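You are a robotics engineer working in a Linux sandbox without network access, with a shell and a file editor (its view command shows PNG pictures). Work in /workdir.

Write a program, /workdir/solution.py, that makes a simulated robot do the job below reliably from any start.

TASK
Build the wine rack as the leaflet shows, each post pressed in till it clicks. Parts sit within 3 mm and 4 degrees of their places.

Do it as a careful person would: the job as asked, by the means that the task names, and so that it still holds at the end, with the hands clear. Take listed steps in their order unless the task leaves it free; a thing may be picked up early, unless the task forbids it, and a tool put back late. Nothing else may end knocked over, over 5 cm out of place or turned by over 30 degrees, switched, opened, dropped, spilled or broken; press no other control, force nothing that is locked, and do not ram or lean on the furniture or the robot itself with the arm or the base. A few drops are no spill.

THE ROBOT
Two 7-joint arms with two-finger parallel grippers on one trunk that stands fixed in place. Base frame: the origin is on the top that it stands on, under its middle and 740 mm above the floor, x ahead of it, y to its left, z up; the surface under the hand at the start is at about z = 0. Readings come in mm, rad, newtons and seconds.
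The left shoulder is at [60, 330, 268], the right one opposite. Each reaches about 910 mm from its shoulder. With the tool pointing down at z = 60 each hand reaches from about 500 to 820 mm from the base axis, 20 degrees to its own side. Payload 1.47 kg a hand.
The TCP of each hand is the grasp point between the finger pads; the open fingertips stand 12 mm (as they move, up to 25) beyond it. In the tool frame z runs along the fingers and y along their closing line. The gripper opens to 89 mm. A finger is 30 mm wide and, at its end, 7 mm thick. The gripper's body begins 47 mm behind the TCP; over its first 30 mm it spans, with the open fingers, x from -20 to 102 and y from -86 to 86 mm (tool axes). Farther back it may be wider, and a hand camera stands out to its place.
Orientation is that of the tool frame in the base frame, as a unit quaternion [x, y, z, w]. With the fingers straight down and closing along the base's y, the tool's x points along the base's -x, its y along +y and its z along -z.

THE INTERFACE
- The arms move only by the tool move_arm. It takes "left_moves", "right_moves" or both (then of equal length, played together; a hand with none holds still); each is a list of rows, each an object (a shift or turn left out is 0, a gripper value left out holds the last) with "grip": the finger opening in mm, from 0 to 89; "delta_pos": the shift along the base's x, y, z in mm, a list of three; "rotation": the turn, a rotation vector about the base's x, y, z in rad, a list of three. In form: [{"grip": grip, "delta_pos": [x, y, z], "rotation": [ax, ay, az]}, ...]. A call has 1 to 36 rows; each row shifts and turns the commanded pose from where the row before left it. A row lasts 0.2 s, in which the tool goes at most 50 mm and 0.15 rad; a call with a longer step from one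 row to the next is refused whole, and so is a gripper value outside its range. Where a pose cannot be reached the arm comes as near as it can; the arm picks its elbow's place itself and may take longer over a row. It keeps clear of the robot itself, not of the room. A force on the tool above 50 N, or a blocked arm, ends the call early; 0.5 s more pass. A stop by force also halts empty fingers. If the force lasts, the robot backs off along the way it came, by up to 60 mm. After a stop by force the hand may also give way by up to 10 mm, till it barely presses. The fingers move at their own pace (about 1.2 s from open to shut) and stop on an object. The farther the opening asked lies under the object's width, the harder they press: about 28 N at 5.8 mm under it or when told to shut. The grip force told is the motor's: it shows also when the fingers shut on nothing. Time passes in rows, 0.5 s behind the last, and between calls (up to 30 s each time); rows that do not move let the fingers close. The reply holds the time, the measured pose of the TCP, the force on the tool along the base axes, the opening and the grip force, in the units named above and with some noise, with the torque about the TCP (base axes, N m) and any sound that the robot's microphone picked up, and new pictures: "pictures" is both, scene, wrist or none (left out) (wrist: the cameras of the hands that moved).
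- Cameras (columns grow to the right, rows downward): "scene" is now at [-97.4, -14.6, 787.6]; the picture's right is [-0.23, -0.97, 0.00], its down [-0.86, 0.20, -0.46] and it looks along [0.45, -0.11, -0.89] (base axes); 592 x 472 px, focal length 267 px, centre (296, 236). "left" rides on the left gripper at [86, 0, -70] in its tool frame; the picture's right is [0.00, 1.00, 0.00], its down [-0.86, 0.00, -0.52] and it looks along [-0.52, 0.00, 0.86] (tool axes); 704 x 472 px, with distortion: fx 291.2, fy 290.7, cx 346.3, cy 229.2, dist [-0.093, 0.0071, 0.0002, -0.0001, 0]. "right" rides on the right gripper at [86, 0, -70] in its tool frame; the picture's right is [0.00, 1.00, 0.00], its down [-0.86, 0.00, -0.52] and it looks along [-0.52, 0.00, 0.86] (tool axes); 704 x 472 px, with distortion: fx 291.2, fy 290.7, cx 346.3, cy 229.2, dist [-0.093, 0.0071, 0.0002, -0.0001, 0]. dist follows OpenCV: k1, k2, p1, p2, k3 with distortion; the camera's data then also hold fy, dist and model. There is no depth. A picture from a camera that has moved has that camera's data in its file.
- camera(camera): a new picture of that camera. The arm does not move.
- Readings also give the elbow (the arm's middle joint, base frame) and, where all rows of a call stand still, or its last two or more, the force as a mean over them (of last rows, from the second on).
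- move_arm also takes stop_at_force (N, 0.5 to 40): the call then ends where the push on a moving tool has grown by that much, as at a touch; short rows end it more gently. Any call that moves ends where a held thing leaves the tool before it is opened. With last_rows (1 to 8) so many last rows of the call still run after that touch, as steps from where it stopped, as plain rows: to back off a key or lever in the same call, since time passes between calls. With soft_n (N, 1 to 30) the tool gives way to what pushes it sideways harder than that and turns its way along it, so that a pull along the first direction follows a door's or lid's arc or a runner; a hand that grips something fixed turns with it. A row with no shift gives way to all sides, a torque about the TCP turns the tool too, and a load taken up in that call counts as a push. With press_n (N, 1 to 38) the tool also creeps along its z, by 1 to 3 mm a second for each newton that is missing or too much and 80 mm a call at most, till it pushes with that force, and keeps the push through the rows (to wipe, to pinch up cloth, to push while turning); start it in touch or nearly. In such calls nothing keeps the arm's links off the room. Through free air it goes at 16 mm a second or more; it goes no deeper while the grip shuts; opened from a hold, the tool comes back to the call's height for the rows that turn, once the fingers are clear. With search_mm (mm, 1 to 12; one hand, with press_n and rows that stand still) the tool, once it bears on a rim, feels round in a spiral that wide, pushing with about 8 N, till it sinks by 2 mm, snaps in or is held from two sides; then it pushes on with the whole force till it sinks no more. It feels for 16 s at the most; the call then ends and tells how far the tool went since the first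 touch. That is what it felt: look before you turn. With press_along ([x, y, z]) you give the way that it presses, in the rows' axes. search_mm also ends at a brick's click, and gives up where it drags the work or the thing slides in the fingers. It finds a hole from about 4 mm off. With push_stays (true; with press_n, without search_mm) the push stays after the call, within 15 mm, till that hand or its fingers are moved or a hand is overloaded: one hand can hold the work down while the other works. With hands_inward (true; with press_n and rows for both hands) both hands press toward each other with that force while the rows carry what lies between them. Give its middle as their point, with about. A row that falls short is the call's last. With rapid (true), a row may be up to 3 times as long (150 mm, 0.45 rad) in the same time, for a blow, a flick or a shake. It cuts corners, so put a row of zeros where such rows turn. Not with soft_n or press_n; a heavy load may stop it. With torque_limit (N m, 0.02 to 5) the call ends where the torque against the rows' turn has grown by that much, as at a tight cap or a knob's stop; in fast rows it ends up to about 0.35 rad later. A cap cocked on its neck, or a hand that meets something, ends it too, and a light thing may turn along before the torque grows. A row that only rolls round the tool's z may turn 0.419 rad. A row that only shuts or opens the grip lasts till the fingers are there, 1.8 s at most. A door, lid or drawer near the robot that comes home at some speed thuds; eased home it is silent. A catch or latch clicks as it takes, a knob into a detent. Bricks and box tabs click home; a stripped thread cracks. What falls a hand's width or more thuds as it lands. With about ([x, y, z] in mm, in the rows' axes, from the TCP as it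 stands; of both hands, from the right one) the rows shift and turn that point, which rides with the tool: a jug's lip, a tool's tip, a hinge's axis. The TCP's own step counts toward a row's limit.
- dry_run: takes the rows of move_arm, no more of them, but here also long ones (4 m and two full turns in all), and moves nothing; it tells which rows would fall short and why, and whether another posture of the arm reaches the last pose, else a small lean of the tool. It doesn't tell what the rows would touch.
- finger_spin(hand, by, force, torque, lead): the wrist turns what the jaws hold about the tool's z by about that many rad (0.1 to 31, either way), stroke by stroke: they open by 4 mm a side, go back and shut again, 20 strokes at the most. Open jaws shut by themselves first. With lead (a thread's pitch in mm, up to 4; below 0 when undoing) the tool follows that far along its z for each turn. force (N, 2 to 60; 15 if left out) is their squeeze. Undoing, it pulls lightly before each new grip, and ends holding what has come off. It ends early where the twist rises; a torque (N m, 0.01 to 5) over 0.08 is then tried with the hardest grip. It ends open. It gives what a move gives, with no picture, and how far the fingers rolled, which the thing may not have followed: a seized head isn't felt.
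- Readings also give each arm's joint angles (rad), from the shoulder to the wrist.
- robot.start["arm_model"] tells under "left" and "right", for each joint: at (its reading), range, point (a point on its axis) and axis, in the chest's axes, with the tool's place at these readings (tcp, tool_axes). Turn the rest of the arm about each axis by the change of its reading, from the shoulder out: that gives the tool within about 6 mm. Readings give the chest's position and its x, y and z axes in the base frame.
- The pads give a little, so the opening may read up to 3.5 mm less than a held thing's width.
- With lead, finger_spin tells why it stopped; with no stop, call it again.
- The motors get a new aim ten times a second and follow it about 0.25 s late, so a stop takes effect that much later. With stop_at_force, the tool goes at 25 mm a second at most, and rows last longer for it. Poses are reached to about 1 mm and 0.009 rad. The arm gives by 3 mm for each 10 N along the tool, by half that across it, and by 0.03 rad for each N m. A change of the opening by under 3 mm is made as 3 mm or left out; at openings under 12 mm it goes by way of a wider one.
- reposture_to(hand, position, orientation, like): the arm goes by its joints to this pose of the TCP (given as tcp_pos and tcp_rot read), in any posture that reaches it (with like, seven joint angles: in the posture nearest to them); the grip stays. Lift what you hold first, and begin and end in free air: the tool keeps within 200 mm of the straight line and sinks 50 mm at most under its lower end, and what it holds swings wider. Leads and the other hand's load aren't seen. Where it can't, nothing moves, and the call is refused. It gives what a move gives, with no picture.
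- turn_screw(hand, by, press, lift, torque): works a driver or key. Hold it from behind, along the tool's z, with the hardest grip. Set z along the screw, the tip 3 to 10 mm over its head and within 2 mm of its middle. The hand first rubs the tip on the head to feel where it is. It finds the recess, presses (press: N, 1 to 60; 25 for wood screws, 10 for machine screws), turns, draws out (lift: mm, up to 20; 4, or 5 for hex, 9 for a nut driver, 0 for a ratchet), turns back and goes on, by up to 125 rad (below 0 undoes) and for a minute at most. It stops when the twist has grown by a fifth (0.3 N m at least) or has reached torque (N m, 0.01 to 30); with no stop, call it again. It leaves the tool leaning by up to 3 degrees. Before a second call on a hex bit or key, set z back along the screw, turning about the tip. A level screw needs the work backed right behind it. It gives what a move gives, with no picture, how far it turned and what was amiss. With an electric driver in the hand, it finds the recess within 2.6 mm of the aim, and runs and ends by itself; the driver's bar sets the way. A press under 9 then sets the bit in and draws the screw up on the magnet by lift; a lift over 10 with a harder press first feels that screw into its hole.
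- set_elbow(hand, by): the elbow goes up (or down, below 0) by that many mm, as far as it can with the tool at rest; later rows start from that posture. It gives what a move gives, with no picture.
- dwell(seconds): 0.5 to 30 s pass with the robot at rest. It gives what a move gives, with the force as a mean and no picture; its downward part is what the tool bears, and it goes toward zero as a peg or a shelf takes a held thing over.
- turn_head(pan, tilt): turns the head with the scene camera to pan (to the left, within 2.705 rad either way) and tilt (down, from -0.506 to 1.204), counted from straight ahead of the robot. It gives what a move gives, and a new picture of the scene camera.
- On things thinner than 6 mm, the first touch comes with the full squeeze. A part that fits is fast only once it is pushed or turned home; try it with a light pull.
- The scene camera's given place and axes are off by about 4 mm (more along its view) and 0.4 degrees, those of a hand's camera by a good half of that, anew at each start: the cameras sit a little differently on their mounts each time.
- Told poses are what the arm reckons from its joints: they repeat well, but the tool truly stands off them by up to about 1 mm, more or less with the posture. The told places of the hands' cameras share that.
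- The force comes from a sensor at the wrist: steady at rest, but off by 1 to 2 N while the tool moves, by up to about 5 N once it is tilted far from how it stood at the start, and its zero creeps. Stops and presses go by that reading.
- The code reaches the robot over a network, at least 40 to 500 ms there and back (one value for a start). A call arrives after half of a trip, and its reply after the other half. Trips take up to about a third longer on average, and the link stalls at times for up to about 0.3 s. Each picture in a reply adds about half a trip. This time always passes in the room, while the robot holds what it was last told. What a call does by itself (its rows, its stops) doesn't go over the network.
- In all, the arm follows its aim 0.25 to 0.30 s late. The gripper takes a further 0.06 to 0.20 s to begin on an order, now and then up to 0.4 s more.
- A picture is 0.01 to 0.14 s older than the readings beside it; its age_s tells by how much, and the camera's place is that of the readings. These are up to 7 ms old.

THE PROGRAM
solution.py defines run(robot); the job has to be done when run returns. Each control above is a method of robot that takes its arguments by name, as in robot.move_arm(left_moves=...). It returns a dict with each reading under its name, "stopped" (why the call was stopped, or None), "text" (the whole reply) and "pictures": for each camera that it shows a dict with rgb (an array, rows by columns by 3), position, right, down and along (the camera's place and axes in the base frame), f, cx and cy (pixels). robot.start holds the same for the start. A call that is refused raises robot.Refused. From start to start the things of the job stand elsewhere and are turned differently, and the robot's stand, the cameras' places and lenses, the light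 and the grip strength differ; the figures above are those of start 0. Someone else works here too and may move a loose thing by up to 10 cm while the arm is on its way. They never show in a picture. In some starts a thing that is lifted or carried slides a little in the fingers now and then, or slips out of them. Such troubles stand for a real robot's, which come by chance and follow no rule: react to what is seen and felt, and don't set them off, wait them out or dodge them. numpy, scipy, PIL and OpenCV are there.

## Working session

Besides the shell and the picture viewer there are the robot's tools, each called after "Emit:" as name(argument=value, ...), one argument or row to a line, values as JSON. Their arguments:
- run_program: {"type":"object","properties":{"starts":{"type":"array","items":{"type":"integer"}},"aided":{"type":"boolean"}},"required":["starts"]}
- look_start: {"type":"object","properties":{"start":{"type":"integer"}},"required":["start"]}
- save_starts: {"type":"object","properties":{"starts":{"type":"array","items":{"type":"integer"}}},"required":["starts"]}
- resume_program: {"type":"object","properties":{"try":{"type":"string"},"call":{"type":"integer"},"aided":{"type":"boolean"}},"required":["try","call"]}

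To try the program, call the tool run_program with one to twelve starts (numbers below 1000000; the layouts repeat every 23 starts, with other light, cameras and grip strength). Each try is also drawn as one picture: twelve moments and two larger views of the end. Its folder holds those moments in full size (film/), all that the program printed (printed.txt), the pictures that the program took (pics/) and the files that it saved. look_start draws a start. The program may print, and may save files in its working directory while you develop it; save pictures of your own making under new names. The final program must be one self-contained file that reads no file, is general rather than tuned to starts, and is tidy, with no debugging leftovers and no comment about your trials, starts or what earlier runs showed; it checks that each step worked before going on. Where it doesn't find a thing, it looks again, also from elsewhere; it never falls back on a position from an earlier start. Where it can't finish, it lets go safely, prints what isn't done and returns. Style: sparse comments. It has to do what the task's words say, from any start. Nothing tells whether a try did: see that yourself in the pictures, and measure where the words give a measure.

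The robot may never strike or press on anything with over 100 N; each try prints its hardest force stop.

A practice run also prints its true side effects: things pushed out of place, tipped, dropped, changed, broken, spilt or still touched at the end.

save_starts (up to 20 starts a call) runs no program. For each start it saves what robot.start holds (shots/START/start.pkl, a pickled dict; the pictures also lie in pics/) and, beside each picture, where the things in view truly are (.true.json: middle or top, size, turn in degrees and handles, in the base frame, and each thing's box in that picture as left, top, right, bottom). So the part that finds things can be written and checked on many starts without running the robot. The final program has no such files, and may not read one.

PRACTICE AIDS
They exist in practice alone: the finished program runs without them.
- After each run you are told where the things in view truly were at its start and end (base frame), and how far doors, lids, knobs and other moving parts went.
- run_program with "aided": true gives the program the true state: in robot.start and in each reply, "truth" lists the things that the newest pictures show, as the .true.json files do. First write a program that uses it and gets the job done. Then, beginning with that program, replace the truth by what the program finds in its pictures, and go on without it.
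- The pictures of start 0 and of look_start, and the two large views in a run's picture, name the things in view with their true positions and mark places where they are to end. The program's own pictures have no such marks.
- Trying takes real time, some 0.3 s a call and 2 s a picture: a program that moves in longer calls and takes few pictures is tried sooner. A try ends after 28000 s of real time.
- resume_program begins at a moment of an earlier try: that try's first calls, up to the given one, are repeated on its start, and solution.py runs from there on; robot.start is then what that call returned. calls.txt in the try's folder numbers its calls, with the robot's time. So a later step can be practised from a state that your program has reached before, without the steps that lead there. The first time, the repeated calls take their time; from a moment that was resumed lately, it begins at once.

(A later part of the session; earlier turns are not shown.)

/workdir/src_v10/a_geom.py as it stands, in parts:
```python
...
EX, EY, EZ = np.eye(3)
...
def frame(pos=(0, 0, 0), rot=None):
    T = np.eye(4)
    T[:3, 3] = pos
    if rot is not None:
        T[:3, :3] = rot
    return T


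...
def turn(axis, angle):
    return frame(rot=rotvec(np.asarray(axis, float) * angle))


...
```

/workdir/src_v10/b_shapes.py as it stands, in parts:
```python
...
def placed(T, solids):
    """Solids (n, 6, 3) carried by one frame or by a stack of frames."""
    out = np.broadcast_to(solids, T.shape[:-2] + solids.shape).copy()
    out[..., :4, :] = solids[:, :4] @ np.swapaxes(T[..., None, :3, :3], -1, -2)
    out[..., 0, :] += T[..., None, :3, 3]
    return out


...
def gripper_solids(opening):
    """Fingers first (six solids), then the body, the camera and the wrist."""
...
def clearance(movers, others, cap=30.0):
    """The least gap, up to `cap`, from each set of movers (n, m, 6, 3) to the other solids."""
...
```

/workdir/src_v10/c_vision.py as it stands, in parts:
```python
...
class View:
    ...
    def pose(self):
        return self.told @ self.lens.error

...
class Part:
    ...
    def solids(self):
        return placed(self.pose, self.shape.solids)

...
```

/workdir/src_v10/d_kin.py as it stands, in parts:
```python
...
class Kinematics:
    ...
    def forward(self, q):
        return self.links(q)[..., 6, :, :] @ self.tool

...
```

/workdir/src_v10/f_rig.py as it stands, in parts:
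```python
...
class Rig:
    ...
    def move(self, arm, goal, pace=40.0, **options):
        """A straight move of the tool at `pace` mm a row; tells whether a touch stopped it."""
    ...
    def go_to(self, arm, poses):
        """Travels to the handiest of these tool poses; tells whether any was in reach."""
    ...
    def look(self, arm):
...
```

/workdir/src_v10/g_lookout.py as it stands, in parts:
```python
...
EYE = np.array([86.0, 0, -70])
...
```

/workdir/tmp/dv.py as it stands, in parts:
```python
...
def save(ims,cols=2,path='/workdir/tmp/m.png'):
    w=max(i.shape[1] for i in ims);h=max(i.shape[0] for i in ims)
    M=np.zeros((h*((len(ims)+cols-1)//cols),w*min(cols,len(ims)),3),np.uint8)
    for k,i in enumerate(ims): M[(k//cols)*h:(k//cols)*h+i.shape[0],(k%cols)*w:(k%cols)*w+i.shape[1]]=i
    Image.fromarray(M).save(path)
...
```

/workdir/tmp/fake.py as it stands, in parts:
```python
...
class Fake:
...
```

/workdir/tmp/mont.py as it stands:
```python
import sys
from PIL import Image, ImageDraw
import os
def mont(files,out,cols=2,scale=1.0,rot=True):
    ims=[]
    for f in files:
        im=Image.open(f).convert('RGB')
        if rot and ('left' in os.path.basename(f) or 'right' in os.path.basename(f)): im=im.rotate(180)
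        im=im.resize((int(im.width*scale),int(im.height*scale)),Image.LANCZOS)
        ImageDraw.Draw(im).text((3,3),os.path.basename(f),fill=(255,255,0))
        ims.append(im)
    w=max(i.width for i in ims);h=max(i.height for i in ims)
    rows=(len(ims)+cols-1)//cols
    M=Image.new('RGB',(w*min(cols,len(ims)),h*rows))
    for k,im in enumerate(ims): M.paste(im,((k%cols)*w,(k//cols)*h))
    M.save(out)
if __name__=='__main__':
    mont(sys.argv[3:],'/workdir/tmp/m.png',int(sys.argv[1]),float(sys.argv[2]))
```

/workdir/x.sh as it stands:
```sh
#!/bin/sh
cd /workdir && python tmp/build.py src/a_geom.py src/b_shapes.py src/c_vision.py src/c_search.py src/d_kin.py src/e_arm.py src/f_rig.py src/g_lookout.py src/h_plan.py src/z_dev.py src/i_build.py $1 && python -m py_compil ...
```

View /workdir/tmp/m.png

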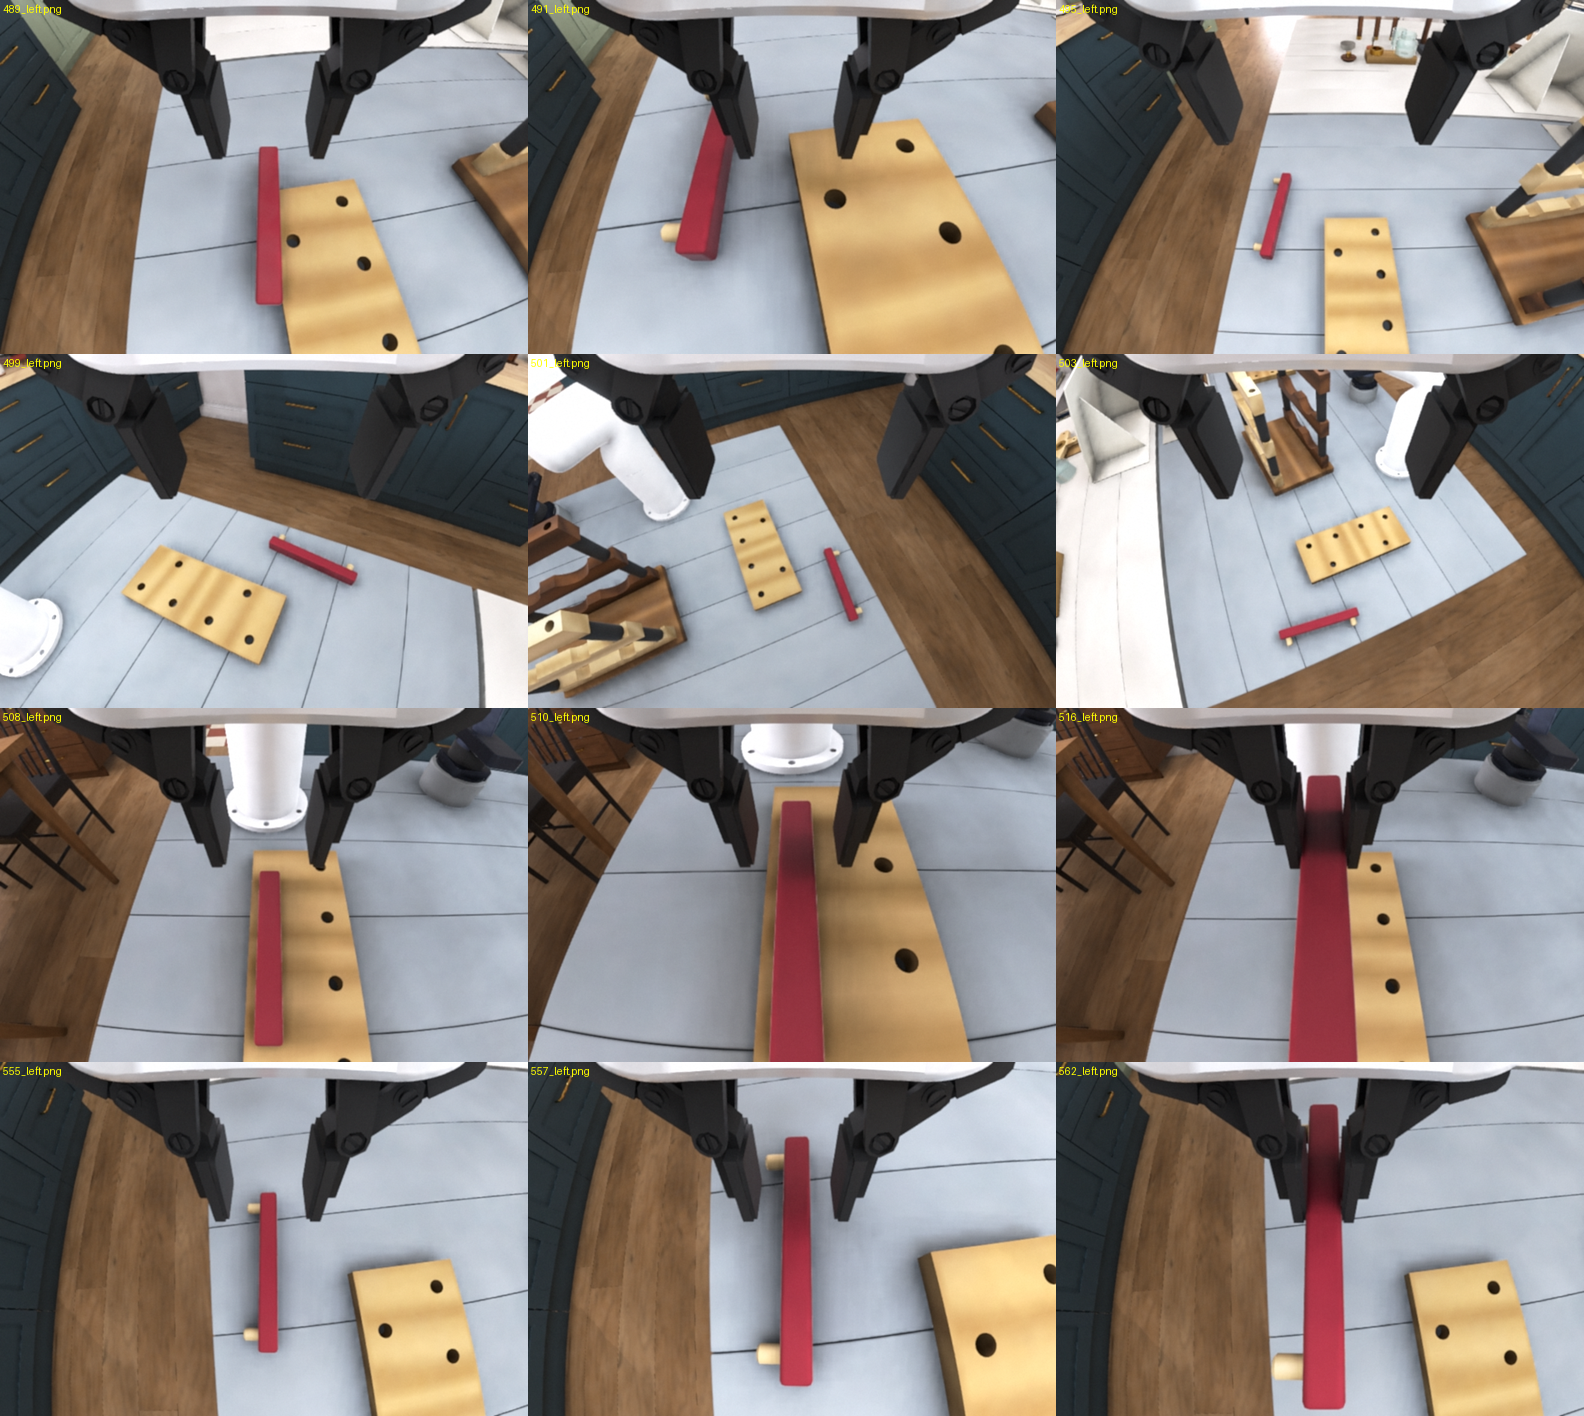

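```bash
cd /workdir; cp solution.py tmp/solution_final_040.py
cat > solution.py <<'EOF'
def run(robot):
    print(robot.start["text"])
    for c in ("left", "right", "scene"):
        robot.camera(camera=c)
    print(robot.dwell(seconds=1)["text"])
EOF
cat src/e_arm.py
```

```text
from c_search import *  # DEV
from d_kin import *  # DEV


# ---------------------------------------------------------------- one arm

ALONG_Y = rotvec(EX * np.pi / 2)
POLE = np.array([box([0, 0, 45], [52, 52, 47], round_=True), span((-45, 58), (-28, 28), (0, 175)),
                 span((-35, 35), (-28, 28), (0, 700)), span((-150, 35), (-70, 70), (690, 860))])
LIMBS = [(0, span((-50, 50), (-55, 65), (-112, 0))), (0, box([0, 38, 0], [52, 52, 90], ALONG_Y, True)),
         (1, span((-50, 50), (-46, 128), (0, 160))), (1, box([0, 0, 195], [46, 46, 55], round_=True)),
         (2, span((-42, 55), (-55, 70), (215, 315))), (2, box([52, -12, 293], [50, 50, 92], ALONG_Y, True)),
         (3, span((-68, 30), (-104, 52), (285, 410))), (3, box([-25, 0, 455], [46, 46, 60], round_=True)),
         (4, span((-65, 12), (-88, 52), (510, 680))), (5, span((-142, 15), (-55, 55), (590, 680)))]
JOINT_SWEEP = np.array([600, 650, 450, 550, 280, 300, 120])
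REST_TURNS = np.linspace(0.5, 1.7, 4)


def lineage(node):
    return [node[0]] + (lineage(node[1]) if node[1] else [])


class Arm:
    """An arm's state, its solids and its ways through free air."""

    def __init__(self, name, start):
        self.name, self.side = name, 1 if name == "left" else -1
        chest = frame(start["chest position"], np.array(start["chest axes"]).T)
        self.kin = Kinematics(start["arm_model"][name], chest)
        at_shoulder = frame(self.kin.shoulder)
        mirrored = at_shoulder @ np.diag([1, -self.side, 1, 1])  # the limbs are given for the right arm
        self.limbs = [(joint, placed(mirrored, solid[None])) for joint, solid in LIMBS]
        self.column = placed(at_shoulder, np.array([box([0, 0, -190], [65, 65, 80], round_=True),
                                                    span((-110, 0), (-30, 30), (-270, -200))]))
        self.sweep = placed(at_shoulder, box([0, 0, 55], [145, 145, 110], round_=True)[None])
        self.lens = Lens()
        self.held, self.grasp, self.in_hand = None, None, np.eye(4)
        self.read(start)
        self.aim, self.landings = self.pose, 1
        self.shunned, self.rest_turn = np.zeros((0, 7)), REST_TURNS[0]

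    def read(self, reply):
        self.pose = frame(reply[self.name + "_tcp_pos"], Rotation.from_quat(reply[self.name + "_tcp_rot"]).as_matrix())
        self.q = np.array(reply[self.name + "_joint angles"], float)
        self.force = np.array(reply[self.name + "_force"], float)
        self.opening = max(float(reply[self.name + "_gripper_width"]), 0.0)
        if self.held:
            self.held.pose = self.pose @ self.in_hand

    def take(self, part, grasp, in_hand=None):
        self.held, self.grasp, self.in_hand = part, grasp, inverse(grasp.pose) if in_hand is None else in_hand
        part.pose = self.pose @ self.in_hand

    def landed(self, goal):
        """Keeps track of the commanded pose, round which the tool lands with a little scatter."""
        shift, spin = gap_between(self.pose, goal)
        self.landings = self.landings + 1 if shift < 2 and spin < 0.02 else 1
        self.aim = twisted(goal, np.concatenate(step_between(goal, self.pose)) / min(self.landings, 6))

    def give(self, force):
        """The twist by which the arm yields to a force on the tool."""
        J = self.kin.jacobian(self.q)[1]
        return 0.115 * J @ J[:3].T @ force / np.repeat([1, 300], 3) + np.r_[0.26 * force, 0, 0, 0]

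    def shun(self, posture):
        self.shunned = np.vstack([self.shunned, posture])

    def rest(self):
        """Elbow upright, hand out to the side, and the shoulder's hub turned away from the work."""
        return np.array([self.rest_turn, -0.12, -0.8 - self.rest_turn, 1.7, 0, 1.6, self.q[6].clip(-2.5, 2.5)])

    def is_parked(self):
        return gap_between(self.pose, self.kin.forward(self.rest()))[0] < 30 and abs(self.q[0] - self.rest_turn) < 0.3

    def hub_room(self, turns, obstacles):
        """The gap round the hub, which stands out from the shoulder, at these angles of the first joint."""
        return clearance(placed(self.kin.links(np.outer(turns, np.eye(7)[0]))[:, 0], self.limbs[1][1]), obstacles, 20)

    def free_turns(self, obstacles):
        """The range of the first joint that the hub can sweep from its rest."""
        turns = np.linspace(self.kin.low[0], self.kin.high[0], 50)
        blocked = turns[self.hub_room(turns, obstacles) < 6]
        return (blocked[blocked < self.rest_turn].max(initial=-np.inf), blocked[blocked > self.rest_turn].min(initial=np.inf))

    def hand(self, opening=None):
        """The gripper's solids in the tool frame, with those of what it holds first."""
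        load = placed(self.in_hand, self.held.shape.solids) if self.held else NO_SOLIDS
        return np.concatenate([load, gripper_solids(self.opening if opening is None else opening)])

    def solids_at(self, postures, hand):
        links = self.kin.links(postures)
        limbs = np.concatenate([placed(links[:, joint], solid) for joint, solid in self.limbs], 1)
        return limbs, placed(links[:, 6] @ self.kin.tool, hand)

    def solids(self, posture=None, hand=None):
        limbs, hand = self.solids_at((self.q if posture is None else posture)[None], self.hand() if hand is None else hand)
        return np.concatenate([self.column, limbs[0], hand[0]])

    def own_room(self, limbs, hand, cap=30.0):
        far = np.concatenate([limbs[:, 8:], hand], 1)
        return np.min([clearance(far, self.column, cap + 9) - 9, clearance(far, limbs[:, :4], cap + 9) - 9,
                       clearance(hand[:, :-1], limbs[:, 4:9], cap) + 10], 0)

    def room(self, postures, hand, groups, cap=30.0):
        """Each posture's gaps to each group of obstacles and to the arm itself."""
        limbs, hand = self.solids_at(postures, hand)
        movers = np.concatenate([limbs[:, 1:], hand], 1)
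        return np.stack([clearance(movers, group, cap) for group in groups] + [self.own_room(limbs, hand, cap)], 1)

    def berth(self, parked=False):
        """The space round this arm that the other one has to keep out of."""
        solids = self.solids(self.rest(), NO_SOLIDS) if parked else self.solids()
        return np.concatenate([grown(solids[:2], 10), grown(solids[2:10], 27), grown(solids[10:], 8)])

    def awkwardness(self, postures):
        """Low for postures with the elbow up, the wrist unfolded and every joint far from its ends."""
        elbow = self.kin.links(postures)[..., 3, :, :] @ np.append(self.kin.points[3], 1)
        return (6 * np.maximum(0.45 - self.kin.slack(postures), 0) + np.maximum(500 - elbow[..., 2], 0) / 150
                + 4 * np.maximum(0.35 - postures[..., 5], 0) + 4 * np.maximum(0.75 - postures[..., 3], 0)
                + 0.25 * np.abs(postures[..., [2, 4]]).sum(-1))

    def stance(self, poses, hand, obstacles, near=None):
        """The best posture at the first pose from which the arm can follow the others, and its cost."""
        postures, (low, high) = self.kin.postures(poses[-1]), self.free_turns(obstacles)
        postures = postures[(self.kin.slack(postures) > 0.12) & (low < postures[:, 0]) & (postures[:, 0] < high)]
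        if not len(postures):
            return None, np.inf
        travel = np.abs(postures - (self.q if near is None else near))
        cost = self.awkwardness(postures) + 0.25 * travel.max(1) + 0.05 * travel.sum(1)
        order = np.argsort(cost)
        for batch in (order[:12], order[12:200:4]):
            if not len(batch):
                break
            paths = self.kin.follow(postures[batch], poses[::-1])
            good = (self.kin.slack(np.nan_to_num(paths, nan=9.0)) > 0.12).all(1)
            paths, batch = paths[good], batch[good]
            if not len(batch):
                continue
            ends = paths[:, [0, -1]].reshape(-1, 7)
            limbs, at_hand = self.solids_at(ends, hand)
            room = np.minimum(clearance(limbs[:, 1:], obstacles, 40), self.own_room(limbs, at_hand, 40)).reshape(-1, 2).min(1)
            agility = np.linalg.svd(self.kin.jacobian(paths)[1], compute_uv=False).min((1, 2))
            total = (cost[batch] + self.awkwardness(paths[:, -1]) - self.awkwardness(paths[:, 0]) / 2
                     + 30 * np.maximum(0.18 - agility, 0)
                     + np.where(room > 6, (40 - room) / 20, np.inf)
                     + 3 * (np.abs(paths[:, -1, None] - self.shunned).max(-1) < 0.4).sum(1))
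            if np.isfinite(total.min()):
                return paths[total.argmin(), -1], total.min()
        return None, np.inf

    def route(self, goal, groups, random, direct=True):
        """Postures joined by straight lines in joint space that lead to the goal through free air."""
        hand, ends = self.hand(), np.array([self.q, goal])
        tight = np.minimum(self.room(ends, hand, groups) - 3, 18)

        def advance(a, b):
            """How far the line from a toward b is free."""
            line = np.linspace(a, b, 2 + int(np.abs(b - a) @ JOINT_SWEEP / 25))
            away = np.abs(line[:, None] - ends) @ JOINT_SWEEP
            need = np.minimum((tight + 0.03 * np.maximum(away[..., None] - 60, 0)).min(1), 18)
            for k in range(1, len(line), 16):
                blocked = (self.room(line[k:k + 16], hand, groups, 20) < need[k:k + 16]).any(1)
                if blocked.any():
                    return line[max(k + blocked.argmax() - 2, 0)]
            return b

        def grow(tree, toward):
            parent = min(tree, key=lambda node: np.abs(node[0] - toward) @ JOINT_SWEEP)
            reached = advance(parent[0], toward)
            if reached is toward or np.abs(reached - parent[0]) @ JOINT_SWEEP > 70:
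                tree.append((reached, parent))
                return reached
            return None

        if direct and advance(self.q, goal) is goal:
            return [goal]
        trees = [[(end, None)] for end in ends]
        for attempt, via in enumerate(self.detours(ends, random, direct)):
            reached = grow(trees[attempt % 2], via) if np.isfinite(via).all() else None
            if reached is not None and grow(trees[1 - attempt % 2], reached) is reached:
                path = lineage(trees[0][-1])[::-1] + lineage(trees[1][-1])[1:]
                way, at = [], 0
                while at < len(path) - 1:
                    at = next(k for k in range(len(path) - 1, at, -1) if k == at + 1
                              or (at or k < len(path) - 1) and advance(path[at], path[k]) is path[k])
                    way.append(path[at])
                return way
        return None

    def detours(self, ends, random, plain):
        """Postures to try on the way, for each end in turn: first straight above it, then ever wilder ones."""
        poses = self.kin.forward(ends)
        ceiling = max(poses[:, 2, 3].max() + 60, 450)
        for lift in (80, 160, 260) if plain else ():
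            for end, pose in zip(ends, poses):
                heights = np.linspace(0, min(lift, ceiling - pose[2, 3]), 8)
                via = self.kin.follow(end, [shifted(pose, height * EZ) for height in heights])[-1]
                yield via.clip(self.kin.low + 0.08, self.kin.high - 0.08)
        for attempt in range(900):
            via = np.average(ends, 0, random.random(2) + 1e-6) + (0.08 + attempt / 600) * random.normal(size=7)
            via = via.clip(self.kin.low + 0.15, self.kin.high - 0.15)
            if self.kin.forward(via)[2, 3] < ceiling + attempt / 5:
                yield via

    def stride(self, goal):
        """The farthest posture toward the goal that the robot will go to along the straight joint line."""
        for share in (1, 0.5, 0.33, 0.2, 0.1):
            line = np.linspace(self.q, self.q + share * (goal - self.q), 13)
            points = self.kin.forward(line)[:, :3, 3]
            off = np.linalg.norm(points - np.linspace(points[0], points[-1], 13), axis=1).max()
            if off < 130 and points[:, 2].min() > points[[0, -1], 2].min() - 30 and np.abs(line[-1] - self.q).max() < 2.6:
                break
        return line[-1]
```

Emit:
resume_program(
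  try="040_start245",
  call=562,
)

```text
start 245: the program ran to its end; ended at 846 s after 4 calls; force stops 0; side effects: wj rack bar1 is still touched; picture: runs/041_start245/film.png
truly, at the start (base frame, mm): wine rack base middle [347.0, 173.0, 18.0], turned 96.0 degrees; neck rail middle [145.0, 117.0, 18.0], turned -84.0 degrees; bottle rail middle [277.0, -52.0, 18.0], turned 3.0 degrees; neck rail middle [346.0, 375.0, 18.0], turned 1.0 degrees; bottle rail middle [253.0, -418.0, 18.0], turned -174.0 degrees; neck rail middle [279.0, 417.0, 18.0], turned 0.0 degrees; bottle rail middle [308.0, -149.0, 18.0], turned 178.0 degrees; top bar middle [385.0, 564.0, 20.0], turned 81.0 degrees; top bar middle [292.0, -325.0, 20.0], turned -90.0 degrees; rack post middle [195.0, 485.0, 51.0], turned -90.0 degrees; rack post middle [260.0, 485.0, 51.0], turned -90.0 degrees; rack post middle [195.0, -265.0, 51.0], turned -90.0 degrees; rack post middle [260.0, -265.0, 51.0], turned -90.0 degrees; rack post middle [325.0, 485.0, 51.0], turned -90.0 degrees; rack post middle [390.0, 485.0, 51.0], turned -90.0 degrees; rack post middle [325.0, -265.0, 51.0], turned -90.0 degrees
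truly, at the end (base frame, mm): wine rack base middle [347.0, 173.0, 18.0], turned 96.0 degrees; neck rail middle [411.0, 180.0, 40.0], turned -84.0 degrees; bottle rail middle [282.0, 167.0, 40.0], turned -84.0 degrees; neck rail middle [412.0, 180.0, 142.0], turned -84.0 degrees; bottle rail middle [283.0, 167.0, 142.0], turned -84.0 degrees; neck rail middle [412.0, 180.0, 244.0], turned -84.0 degrees; bottle rail middle [283.0, 167.0, 244.0], turned -84.0 degrees; top bar middle [469.0, -142.0, 197.0], turned 12.0 degrees; top bar middle [359.0, 64.0, 264.0], turned -84.0 degrees; rack post middle [271.0, 276.0, 91.0], turned -149.0 degrees; rack post middle [271.0, 276.0, 193.0], turned -30.0 degrees; rack post middle [400.0, 289.0, 193.0], turned -52.0 degrees; rack post middle [294.0, 57.0, 91.0], turned -156.0 degrees; rack post middle [294.0, 57.0, 193.0], turned -19.0 degrees; leaflet middle [604.0, -250.0, 133.0], turned -91.0 degrees; leaflet middle [846.0, -190.0, 133.0], turned 90.0 degrees
clock: 843.7
left_tcp_pos: [470.0, -136.8, 245.6]
left_tcp_rot: [0.623, 0.775, -0.076, 0.078]
left_force: [-1.2, 0.5, 2.0]
left_moment: [-0.09, -0.21, 0.04]
left_gripper_width: 43.9
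left_gripper_force: 0.1
left_joint angles: [0.766, 0.372, 0.051, 1.56, 0.131, 1.037, 2.541]
left_elbow: [169.9, 220.7, 521.9]
right_tcp_pos: [478.9, -185.1, 207.4]
right_tcp_rot: [0.773, -0.62, -0.111, -0.077]
right_force: [-0.1, -0.9, -1.8]
right_moment: [0.04, 0.01, 0.0]
right_gripper_width: 22.0
right_gripper_force: 27.6
right_joint angles: [0.346, -0.051, -0.134, 2.173, 0.304, 1.059, 1.408]
right_elbow: [97.1, -324.1, 562.9]
left joints allow a turn about the tool's z of: [6.109, -0.524]
chest position: [0.0, -0.1, 267.9]
chest axes: [[1.0, 0.0, 0.0], [0.0, 1.0, 0.0], [0.0, 0.0, 1.0]]
head pan, tilt: [0.047, 1.112]
stopped in row 6 (left hand): the force on the tool changed by as much as was asked (hand on the other arm); the commanded pose now lies on the row's line, as far along as the tool got
clock: 845.8
left_tcp_pos: [469.9, -136.0, 245.5]
left_tcp_rot: [0.624, 0.774, -0.074, 0.076]
left_force: [-1.5, -0.2, 1.3]
left_mean force: [-1.43, -0.14, 1.41]
left_moment: [0.03, -0.23, 0.04]
left_gripper_width: 43.9
left_gripper_force: 0.0
left_joint angles: [0.768, 0.374, 0.049, 1.557, 0.124, 1.044, 2.545]
left_elbow: [170.0, 220.1, 521.9]
right_tcp_pos: [478.9, -185.1, 207.1]
right_tcp_rot: [0.773, -0.62, -0.111, -0.077]
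right_force: [0.2, -0.4, -0.8]
right_mean force: [0.14, -0.66, -0.83]
right_moment: [-0.01, 0.04, 0.01]
right_gripper_width: 22.0
right_gripper_force: 27.9
right_joint angles: [0.346, -0.051, -0.134, 2.173, 0.302, 1.059, 1.41]
right_elbow: [97.1, -324.1, 562.9]
chest position: [0.0, -0.1, 267.9]
chest axes: [[1.0, 0.0, 0.0], [0.0, 1.0, 0.0], [0.0, 0.0, 1.0]]
head pan, tilt: [0.047, 1.112]
```

```bash
cd /workdir; ls runs/041_start245/pics runs/041_start245/film | head -40; python tmp/mont.py 2 1.1 $(ls runs/041_start245/pics/*.png | tail -3); grep -n "def gripper_solids" -B12 -A32 src/b_shapes.py
```

```text
runs/041_start245/film:
00_0s.png
01_27s.png
02_92s.png
03_116s.png
04_146s.png
05_224s.png
06_278s.png
07_382s.png
08_473s.png
09_587s.png
10_832s.png
11_846s.png

runs/041_start245/pics:
612_left.json
612_left.png
613_right.json
613_right.png
614_scene.json
614_scene.png
196-        whole.edges.append(edges)
197-        whole.sides += list(sides)
198-        whole.solids += list(placed(pose, shape.solids))
199-    whole.skin = shapes[0].skin
200-    return whole.finish()
201-
202-
203-def fingertip(opening):
204-    """How far the fingertips stand beyond the TCP."""
205-    return math.sqrt(55.0 ** 2 - (opening / 2 - 9) ** 2) - 30
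206-
207-
208:def gripper_solids(opening):
209-    """Fingers first (six solids), then the body, the camera and the wrist."""
210-    tip, inside = fingertip(opening), opening / 2
211-    knuckle = np.array([np.interp(opening, [22, 40, 60, 89], v) for v in ([55, 64, 73, 81], [-44, -50, -58, -69])])
212-    root = np.array([inside + 10, tip - 46])
213-    along = unit(knuckle - root)
214-    solids = []
215-    for s in SIGNS:
216-        solids.append(span((-15.5, 15.5), (s * inside, s * (inside + 7.5)), (tip - 10, tip)))
217-        solids.append(span((-15.5, 15.5), (s * inside, s * (inside + 13)), (tip - 42, tip - 10)))
218-        solids.append(span((-17, 17), (s * inside, s * (inside + 16)), (-60, tip - 42)))
219-    for s in SIGNS:
220-        middle = (root + knuckle) / 2
221-        rot = np.array([[1, 0, 0], [0, s * along[0], -along[1]], [0, along[1], s * along[0]]])
222-        solids.append(box([0, s * middle[0], middle[1]], [10, np.linalg.norm(knuckle - root) / 2 + 5, 8], rot))
223-        solids.append(span((-8, 8), (s * 45, s * (knuckle[0] + 7)), (-92, knuckle[1])))
224-    solids += [span((-24, 31), (-52, 52), (-80, -47)), span((-36, 38), (-52, 52), (-160, -80)),
225-               span((38, 80), (-6, 6), (-125, -88)), span((72, 114), (-16, 16), (-100, -54)),
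226-               span((-42, 42), (-42, 42), (-215, -160))]
227-    return np.array(solids)
228-
229-
230-# ---------------------------------------------------------------- clearances
231-
232-def extent(solids):
233-    return (np.abs(solids[..., 1:4, :]) * solids[..., 4, :, None]).sum(-2)
234-
235-
236-def nearest_in(solids, points):
237-    """The nearest point of each box, or of each cylinder's axis."""
238-    half = solids[:, 4] * np.where(solids[:, 5, :1] > 0, EZ, 1)
239-    local = np.clip(times(solids[:, 1:4], points - solids[:, 0]), -half, half)
240-    return solids[:, 0] + (local[:, :, None] * solids[:, 1:4]).sum(1)
```

View /workdir/tmp/m.png

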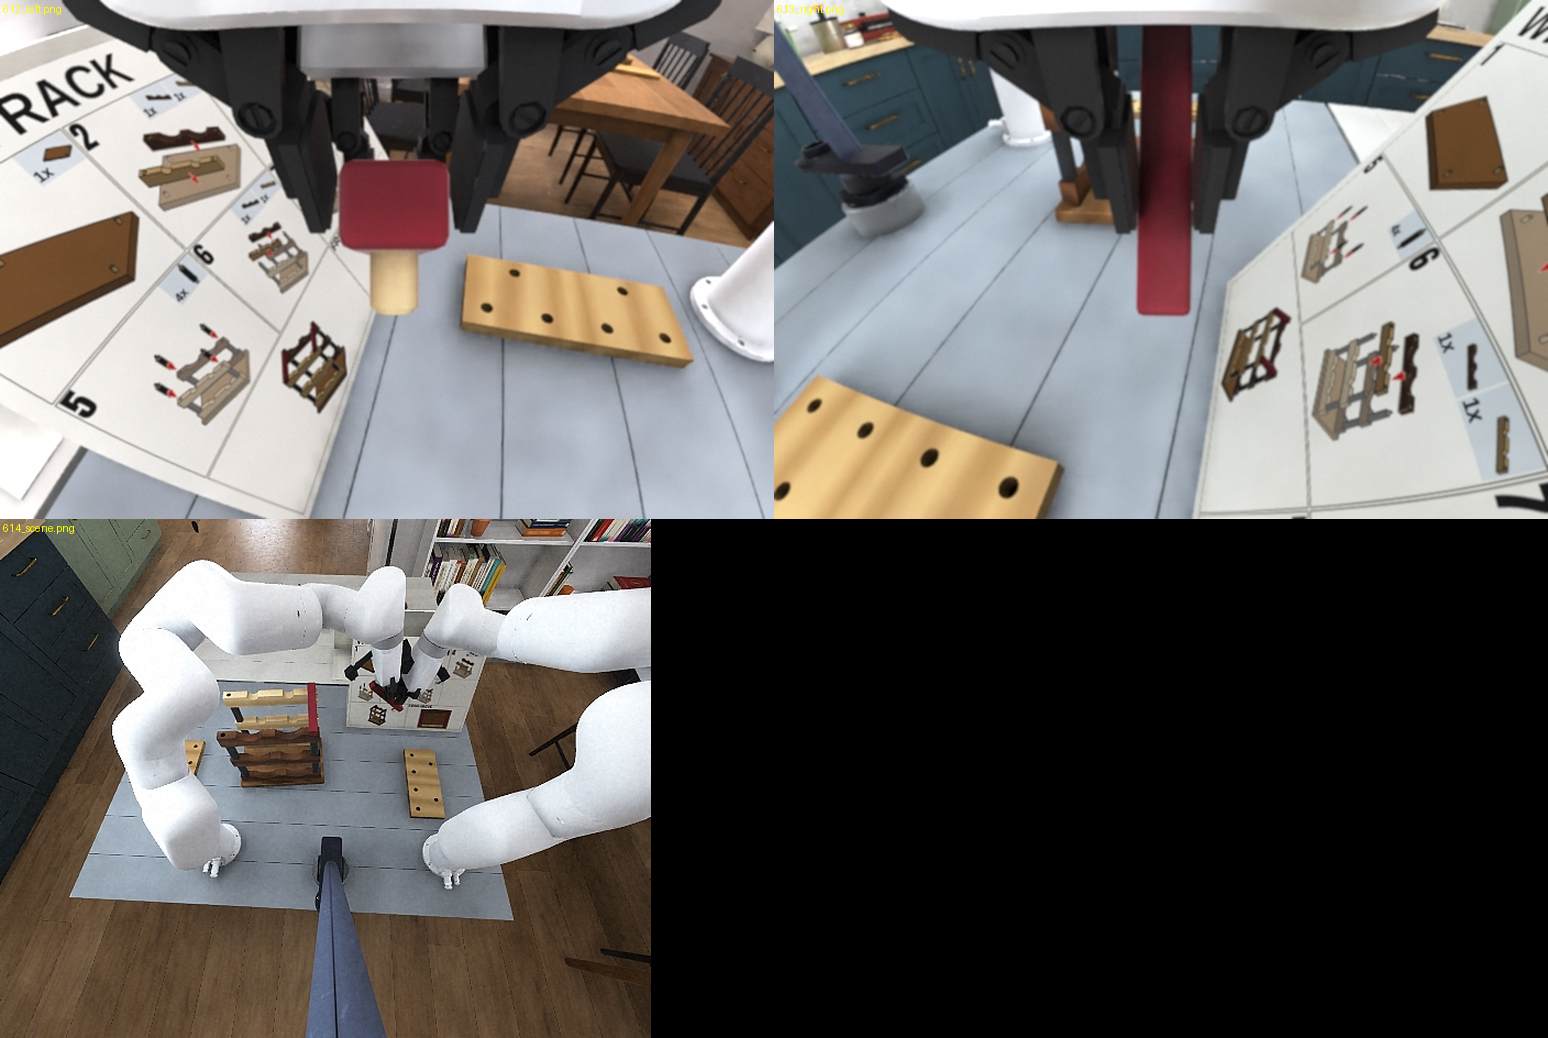

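```bash
cd /workdir; cp tmp/solution_final_040.py solution.py; cd tmp; cat fake.py | head -70; cat > h1.py <<'EOF'
import sys; sys.path.insert(0,'/workdir/src')
from e_arm import *
np.set_printoptions(precision=1,suppress=True,linewidth=200)
L=frame([470.0,-136.8,245.6],Rotation.from_quat([0.623,0.775,-0.076,0.078]).as_matrix())
R=frame([478.9,-185.1,207.4],Rotation.from_quat([0.773,-0.62,-0.111,-0.077]).as_matrix())
a,b=placed(L,gripper_solids(43.9)),placed(R,gripper_solids(22))
print(np.array([[clearance(x[None,None],y[None],40)[0] for y in b] for x in a]))
print(inverse(R)@L)
EOF
python h1.py; sed -n 240,290p ../src/b_shapes.py
```

```text
from dv import *
from f_rig import *
import f_rig
f_rig.trace=lambda *a:None; f_rig.keep_picture=lambda *a:None
class Fake:
    class Refused(Exception): pass
    def __init__(s,n):
        s.start=pickle.load(open(f'/workdir/shots/{n%23}/start.pkl','rb')); s.state=dict(s.start); s.t=0; s.n=0
        chest=frame(s.start['chest position'],np.array(s.start['chest axes']).T)
        s.K={h:Kinematics(s.start['arm_model'][h],chest) for h in HANDS}; s.state['stopped']=None
    def put(s,h,q):
        T=s.K[h].forward(q); s.state.update({h+'_joint angles':list(q),h+'_tcp_pos':list(T[:3,3]),h+'_tcp_rot':list(Rotation.from_matrix(T[:3,:3]).as_quat()),'text':''}); s.n+=1; return dict(s.state)
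    def reposture_to(s,hand,position,orientation,like):
        s.t+=.8+1.2*np.abs(np.array(like)-s.state[hand+'_joint angles']).max(); return s.put(hand,np.array(like))
    def move_arm(s,left_moves=None,right_moves=None,**kw):
        h='left' if left_moves else 'right'; q=np.array(s.state[h+'_joint angles']); T=s.K[h].forward(q); P=[]
        for r in left_moves or right_moves:
            T=frame(T[:3,3]+r.get('delta_pos',[0,0,0]),rotvec(r.get('rotation',[0,0,0]))@T[:3,:3]); P.append(T)
            if 'grip' in r: s.state[h+'_gripper_width']=max(r['grip'],22)
        s.t+=.5+.2*len(P); q0=q; path=s.K[h].follow(q,P); q=path[-1]; assert np.isfinite(q).all() and s.K[h].slack(q)>0, (h,q0,path,show(P[0]),show(P[-1]))
        return s.put(h,q)
[[40.  36.4 36.3 30.8 17.5 17.3 40.  40.  23.  40.  30.8 40.  40.  40.  40. ]
 [40.  38.9 38.  40.  22.2 20.7 40.  40.  27.7 39.6 25.1 36.4 40.  40.  40. ]
 [40.  40.  40.  40.  40.  34.3 40.  40.  40.  40.  27.3 28.5 40.  40.  40. ]
 [30.8 17.2 17.  40.  38.1 38.  22.7 40.  40.  40.  30.8 40.  40.  40.  40. ]
 [40.  21.9 20.3 40.  40.  39.6 27.3 38.6 40.  40.  24.8 36.4 40.  40.  40. ]
 [40.  40.  34.  40.  40.  40.  40.  40.  40.  40.  26.9 28.1 40.  40.  40. ]
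 [40.  40.  40.  40.  40.  38.1 40.  40.  40.  40.  31.1 35.6 40.  40.  40. ]
 [40.  40.  40.  40.  40.  40.  40.  40.  40.  40.  40.  38.9 40.  40.  40. ]
 [40.  40.  37.6 40.  40.  40.  40.  40.  40.  40.  30.6 35.  40.  40.  40. ]
 [40.  40.  40.  40.  40.  40.  40.  40.  40.  40.  40.  38.8 40.  40.  40. ]
 [40.  40.  40.  40.  40.  40.  40.  40.  40.  40.  33.9 22.2 40.  40.  40. ]
 [40.  40.  40.  40.  40.  40.  40.  40.  40.  40.  40.  26.8 40.  40.  40. ]
 [40.  40.  40.  40.  40.  40.  40.  40.  40.  40.  40.  40.  40.  40.  40. ]
 [40.  40.  40.  40.  40.  40.  40.  40.  40.  40.  40.  40.  40.  40.  40. ]
 [40.  40.  40.  40.  40.  40.  40.  40.  40.  40.  40.  40.  40.  40.  40. ]]
[[ -0.9   0.    0.5 -57.5]
 [ -0.   -1.    0.   -1.2]
 [  0.5   0.    0.9 -23.7]
 [  0.    0.    0.    1. ]]
    return solids[:, 0] + (local[:, :, None] * solids[:, 1:4]).sum(1)


def gaps(a, b):
    """A lower bound on the distance of each pair of solids, below zero where they overlap."""
    on_b = nearest_in(b, nearest_in(a, nearest_in(b, a[:, 0])))
    crossed = np.cross(a[:, 1:4, None], b[:, None, 1:4]).reshape(-1, 9, 3)
    normals = np.concatenate([a[:, 1:4], b[:, 1:4], crossed, (on_b - nearest_in(a, on_b))[:, None]], 1)
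    normals = unit(normals + 1e-6 * EZ)
    gap = np.abs(times(normals, b[:, 0] - a[:, 0]))
    for solids in (a, b):
        x, y, z = np.moveaxis(np.abs(normals @ np.swapaxes(solids[:, 1:4], 1, 2)) * solids[:, None, 4], -1, 0)
        gap -= z + np.where(solids[:, 5, :1] > 0, np.hypot(x, y), x + y)
    return gap.max(1)


def clearance(movers, others, cap=30.0):
    """The least gap, up to `cap`, from each set of movers (n, m, 6, 3) to the other solids."""
    apart = (np.abs(movers[:, :, None, 0] - others[..., None, :, 0, :])
             - extent(movers)[:, :, None] - extent(others)[..., None, :, :])
    n, i, j = np.nonzero((apart < cap).all(-1))
    least = np.full(len(movers), float(cap))
    np.minimum.at(least, n, gaps(movers[n, i], others[j] if others.ndim == 3 else others[n, j]))
    return least


def slab_below(height):
    return span((-2000, 2000), (-2000, 2000), (-100, height))[None]


def sunk(shape, pose, others):
    """How deep a part in this pose would be in the table or, pegs aside, in the other solids."""
    own = placed(pose, shape.solids)
    bodies = [solids[solids[:, 4, 0] > HOLE_R] for solids in (own, others)]
    return -min(lowest(own).min(), clearance(bodies[0][None], bodies[1])[0])
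```

```bash
cd /workdir/tmp; cat > h2.py <<'EOF'
from fake import *
np.set_printoptions(precision=0,suppress=True,linewidth=250)
F=Fake(245); rig=Rig(F); l,r=rig.arms
ql=np.array([0.766, 0.372, 0.051, 1.56, 0.131, 1.037, 2.541]); qr=np.array([0.346, -0.051, -0.134, 2.173, 0.304, 1.059, 1.408])
print(l.kin.forward(ql)[:3,3], r.kin.forward(qr)[:3,3])
a,b=l.solids(ql,gripper_solids(44)),r.solids(qr,gripper_solids(22))
M=np.array([[clearance(x[None,None],y[None],90)[0] for y in b] for x in a])
print(M[8:,8:])
EOF
python h2.py; python - <<'EOF'
from PIL import Image
im=Image.open('/workdir/runs/041_start245/pics/614_scene.png').crop((290,30,470,200)).resize((900,850),Image.LANCZOS)
f=Image.open('/workdir/runs/041_start245/film.png'); print(f.size)
im.save('/workdir/tmp/m.png')
EOF
```

```text
[ 470. -137.  245.] [ 479. -185.  208.]
[[90. 90. 90. 90. 90. 90. 90. 90. 90. 90. 90. 90. 90. 90. 90. 90. 90. 90. 90.]
 [90. 90. 90. 90. 90. 90. 90. 90. 90. 90. 90. 90. 90. 90. 90. 90. 90. 90. 90.]
 [90. 90. 90. 90. 90. 90. 90. 90. 90. 90. 90. 90. 90. 90. 90. 90. 90. 90. 90.]
 [90. 90. 38. 35. 90. 90. 90. 90. 90. 90. 90. 90. 90. 90. 90. 90. 90. 90. 56.]
 [90. 90. 90. 90. 45. 37. 37. 30. 17. 17. 43. 77. 22. 42. 31. 61. 90. 90. 90.]
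 [90. 90. 90. 90. 52. 39. 38. 40. 22. 20. 44. 76. 27. 39. 25. 36. 90. 90. 90.]
 [90. 90. 90. 90. 79. 57. 47. 72. 47. 34. 58. 79. 41. 44. 27. 28. 90. 90. 80.]
 [90. 90. 90. 90. 30. 16. 16. 45. 37. 37. 22. 41. 44. 77. 31. 61. 90. 90. 90.]
 [90. 90. 90. 90. 40. 21. 20. 52. 40. 39. 27. 38. 44. 77. 24. 36. 90. 90. 90.]
 [90. 90. 90. 90. 72. 47. 33. 79. 57. 47. 40. 43. 58. 80. 26. 28. 90. 90. 80.]
 [90. 90. 90. 90. 80. 63. 55. 69. 46. 38. 65. 85. 45. 48. 31. 35. 90. 90. 88.]
 [90. 90. 90. 90. 90. 90. 81. 90. 84. 61. 90. 90. 68. 67. 51. 39. 90. 90. 73.]
 [90. 90. 90. 90. 69. 46. 37. 81. 63. 55. 44. 47. 66. 86. 30. 35. 90. 90. 88.]
 [90. 90. 90. 90. 90. 83. 61. 90. 90. 81. 66. 65. 90. 90. 50. 38. 90. 90. 72.]
 [90. 90. 88. 90. 90. 73. 44. 90. 73. 44. 52. 49. 53. 50. 33. 22. 90. 90. 63.]
 [90. 90. 41. 42. 90. 90. 68. 90. 90. 69. 78. 57. 79. 58. 49. 26. 90. 90. 41.]
 [90. 90. 90. 90. 90. 90. 90. 90. 90. 90. 90. 90. 90. 90. 90. 90. 90. 90. 90.]
 [90. 90. 90. 90. 90. 90. 90. 90. 90. 90. 90. 90. 90. 90. 90. 90. 90. 90. 90.]
 [90. 90. 37. 37. 90. 90. 90. 90. 90. 90. 90. 90. 90. 90. 90. 63. 90. 90. 53.]]
(1280, 1000)
```

View /workdir/runs/041_start245/film.png

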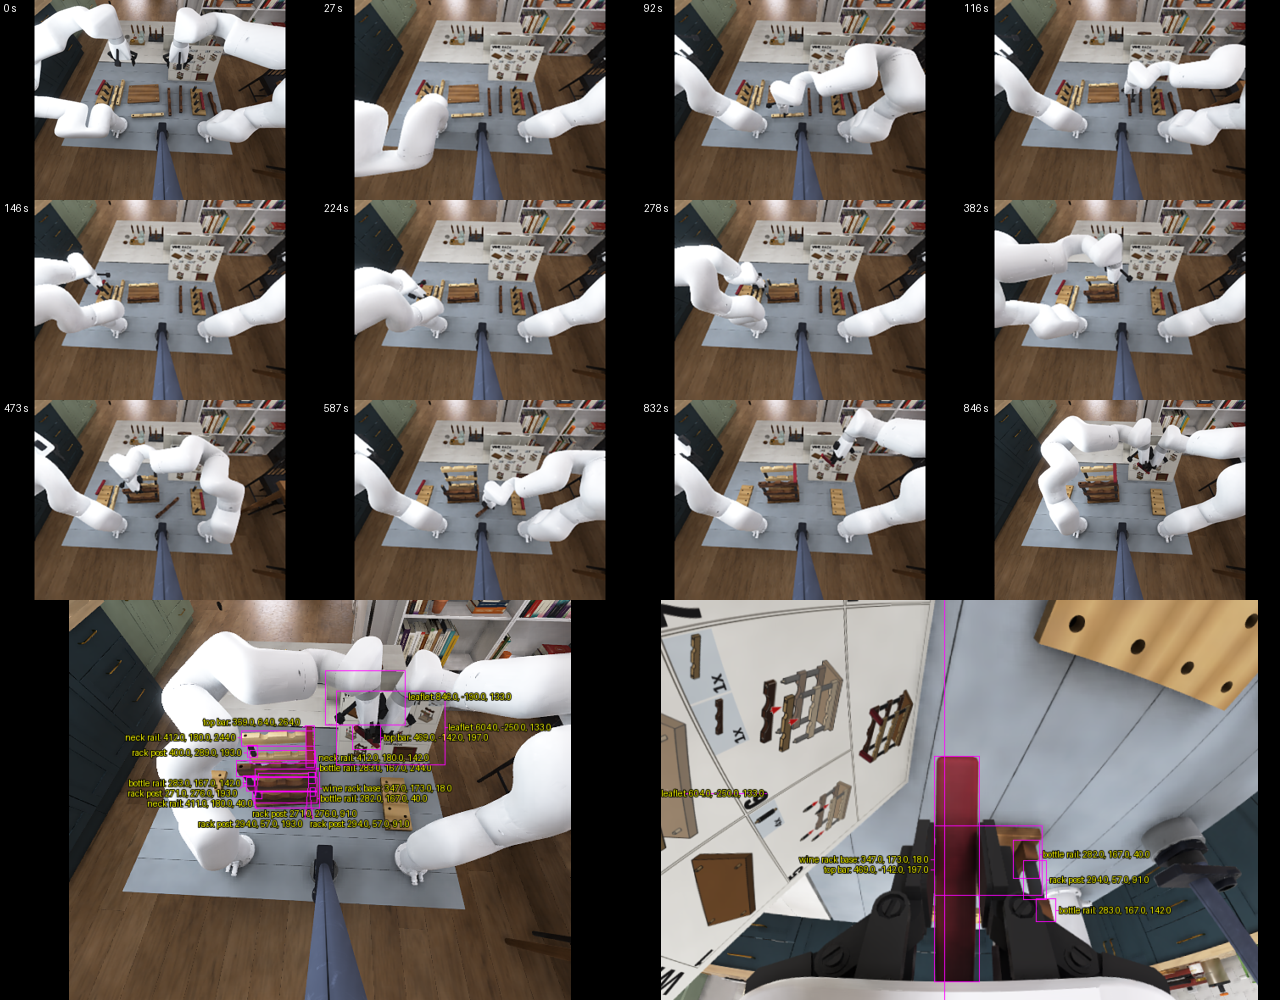

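View /workdir/tmp/m.png

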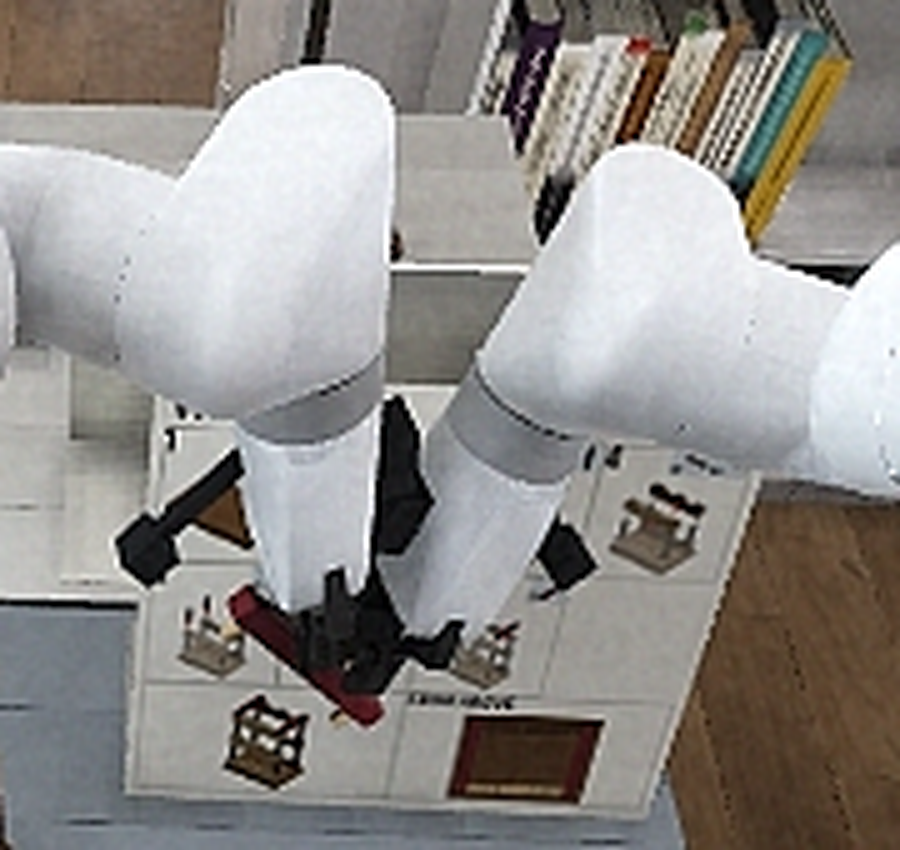

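```bash
cd /workdir; cat > tmp/x_side.py <<'EOF'
def run(robot):
    rig = Rig(robot)
    left, right = rig.arms
    rig.move(left, frame([380, 30, 230], left.pose[:3, :3]))
    target = np.array([380, 30, 340.0])
    along = np.array([0, 1.0, 0]); down = np.array([0, 0, 1.0]); 
    cam = np.array([np.cross(down, along), down, along]).T
    mount = np.array([[0, 1, 0], [-.857, 0, -.515], [-.515, 0, .857]]).T
    rot = cam @ mount.T
    rot = Rotation.from_matrix(rot).as_matrix()
    tool = frame(target - 230 * along - rot @ EYE, rot)
    print(rig.go_to(right, [tool]))
    for k in range(4):
        rig.look(right)
        rig.move(left, left.aim @ turn(EZ, np.pi / 2 * (1 if left.q[6] < 0 or k else -1)))
        print(left.q)
    rig.look(right)
EOF
./x.sh tmp/x_side.py; echo ok
```

```text
ok
```

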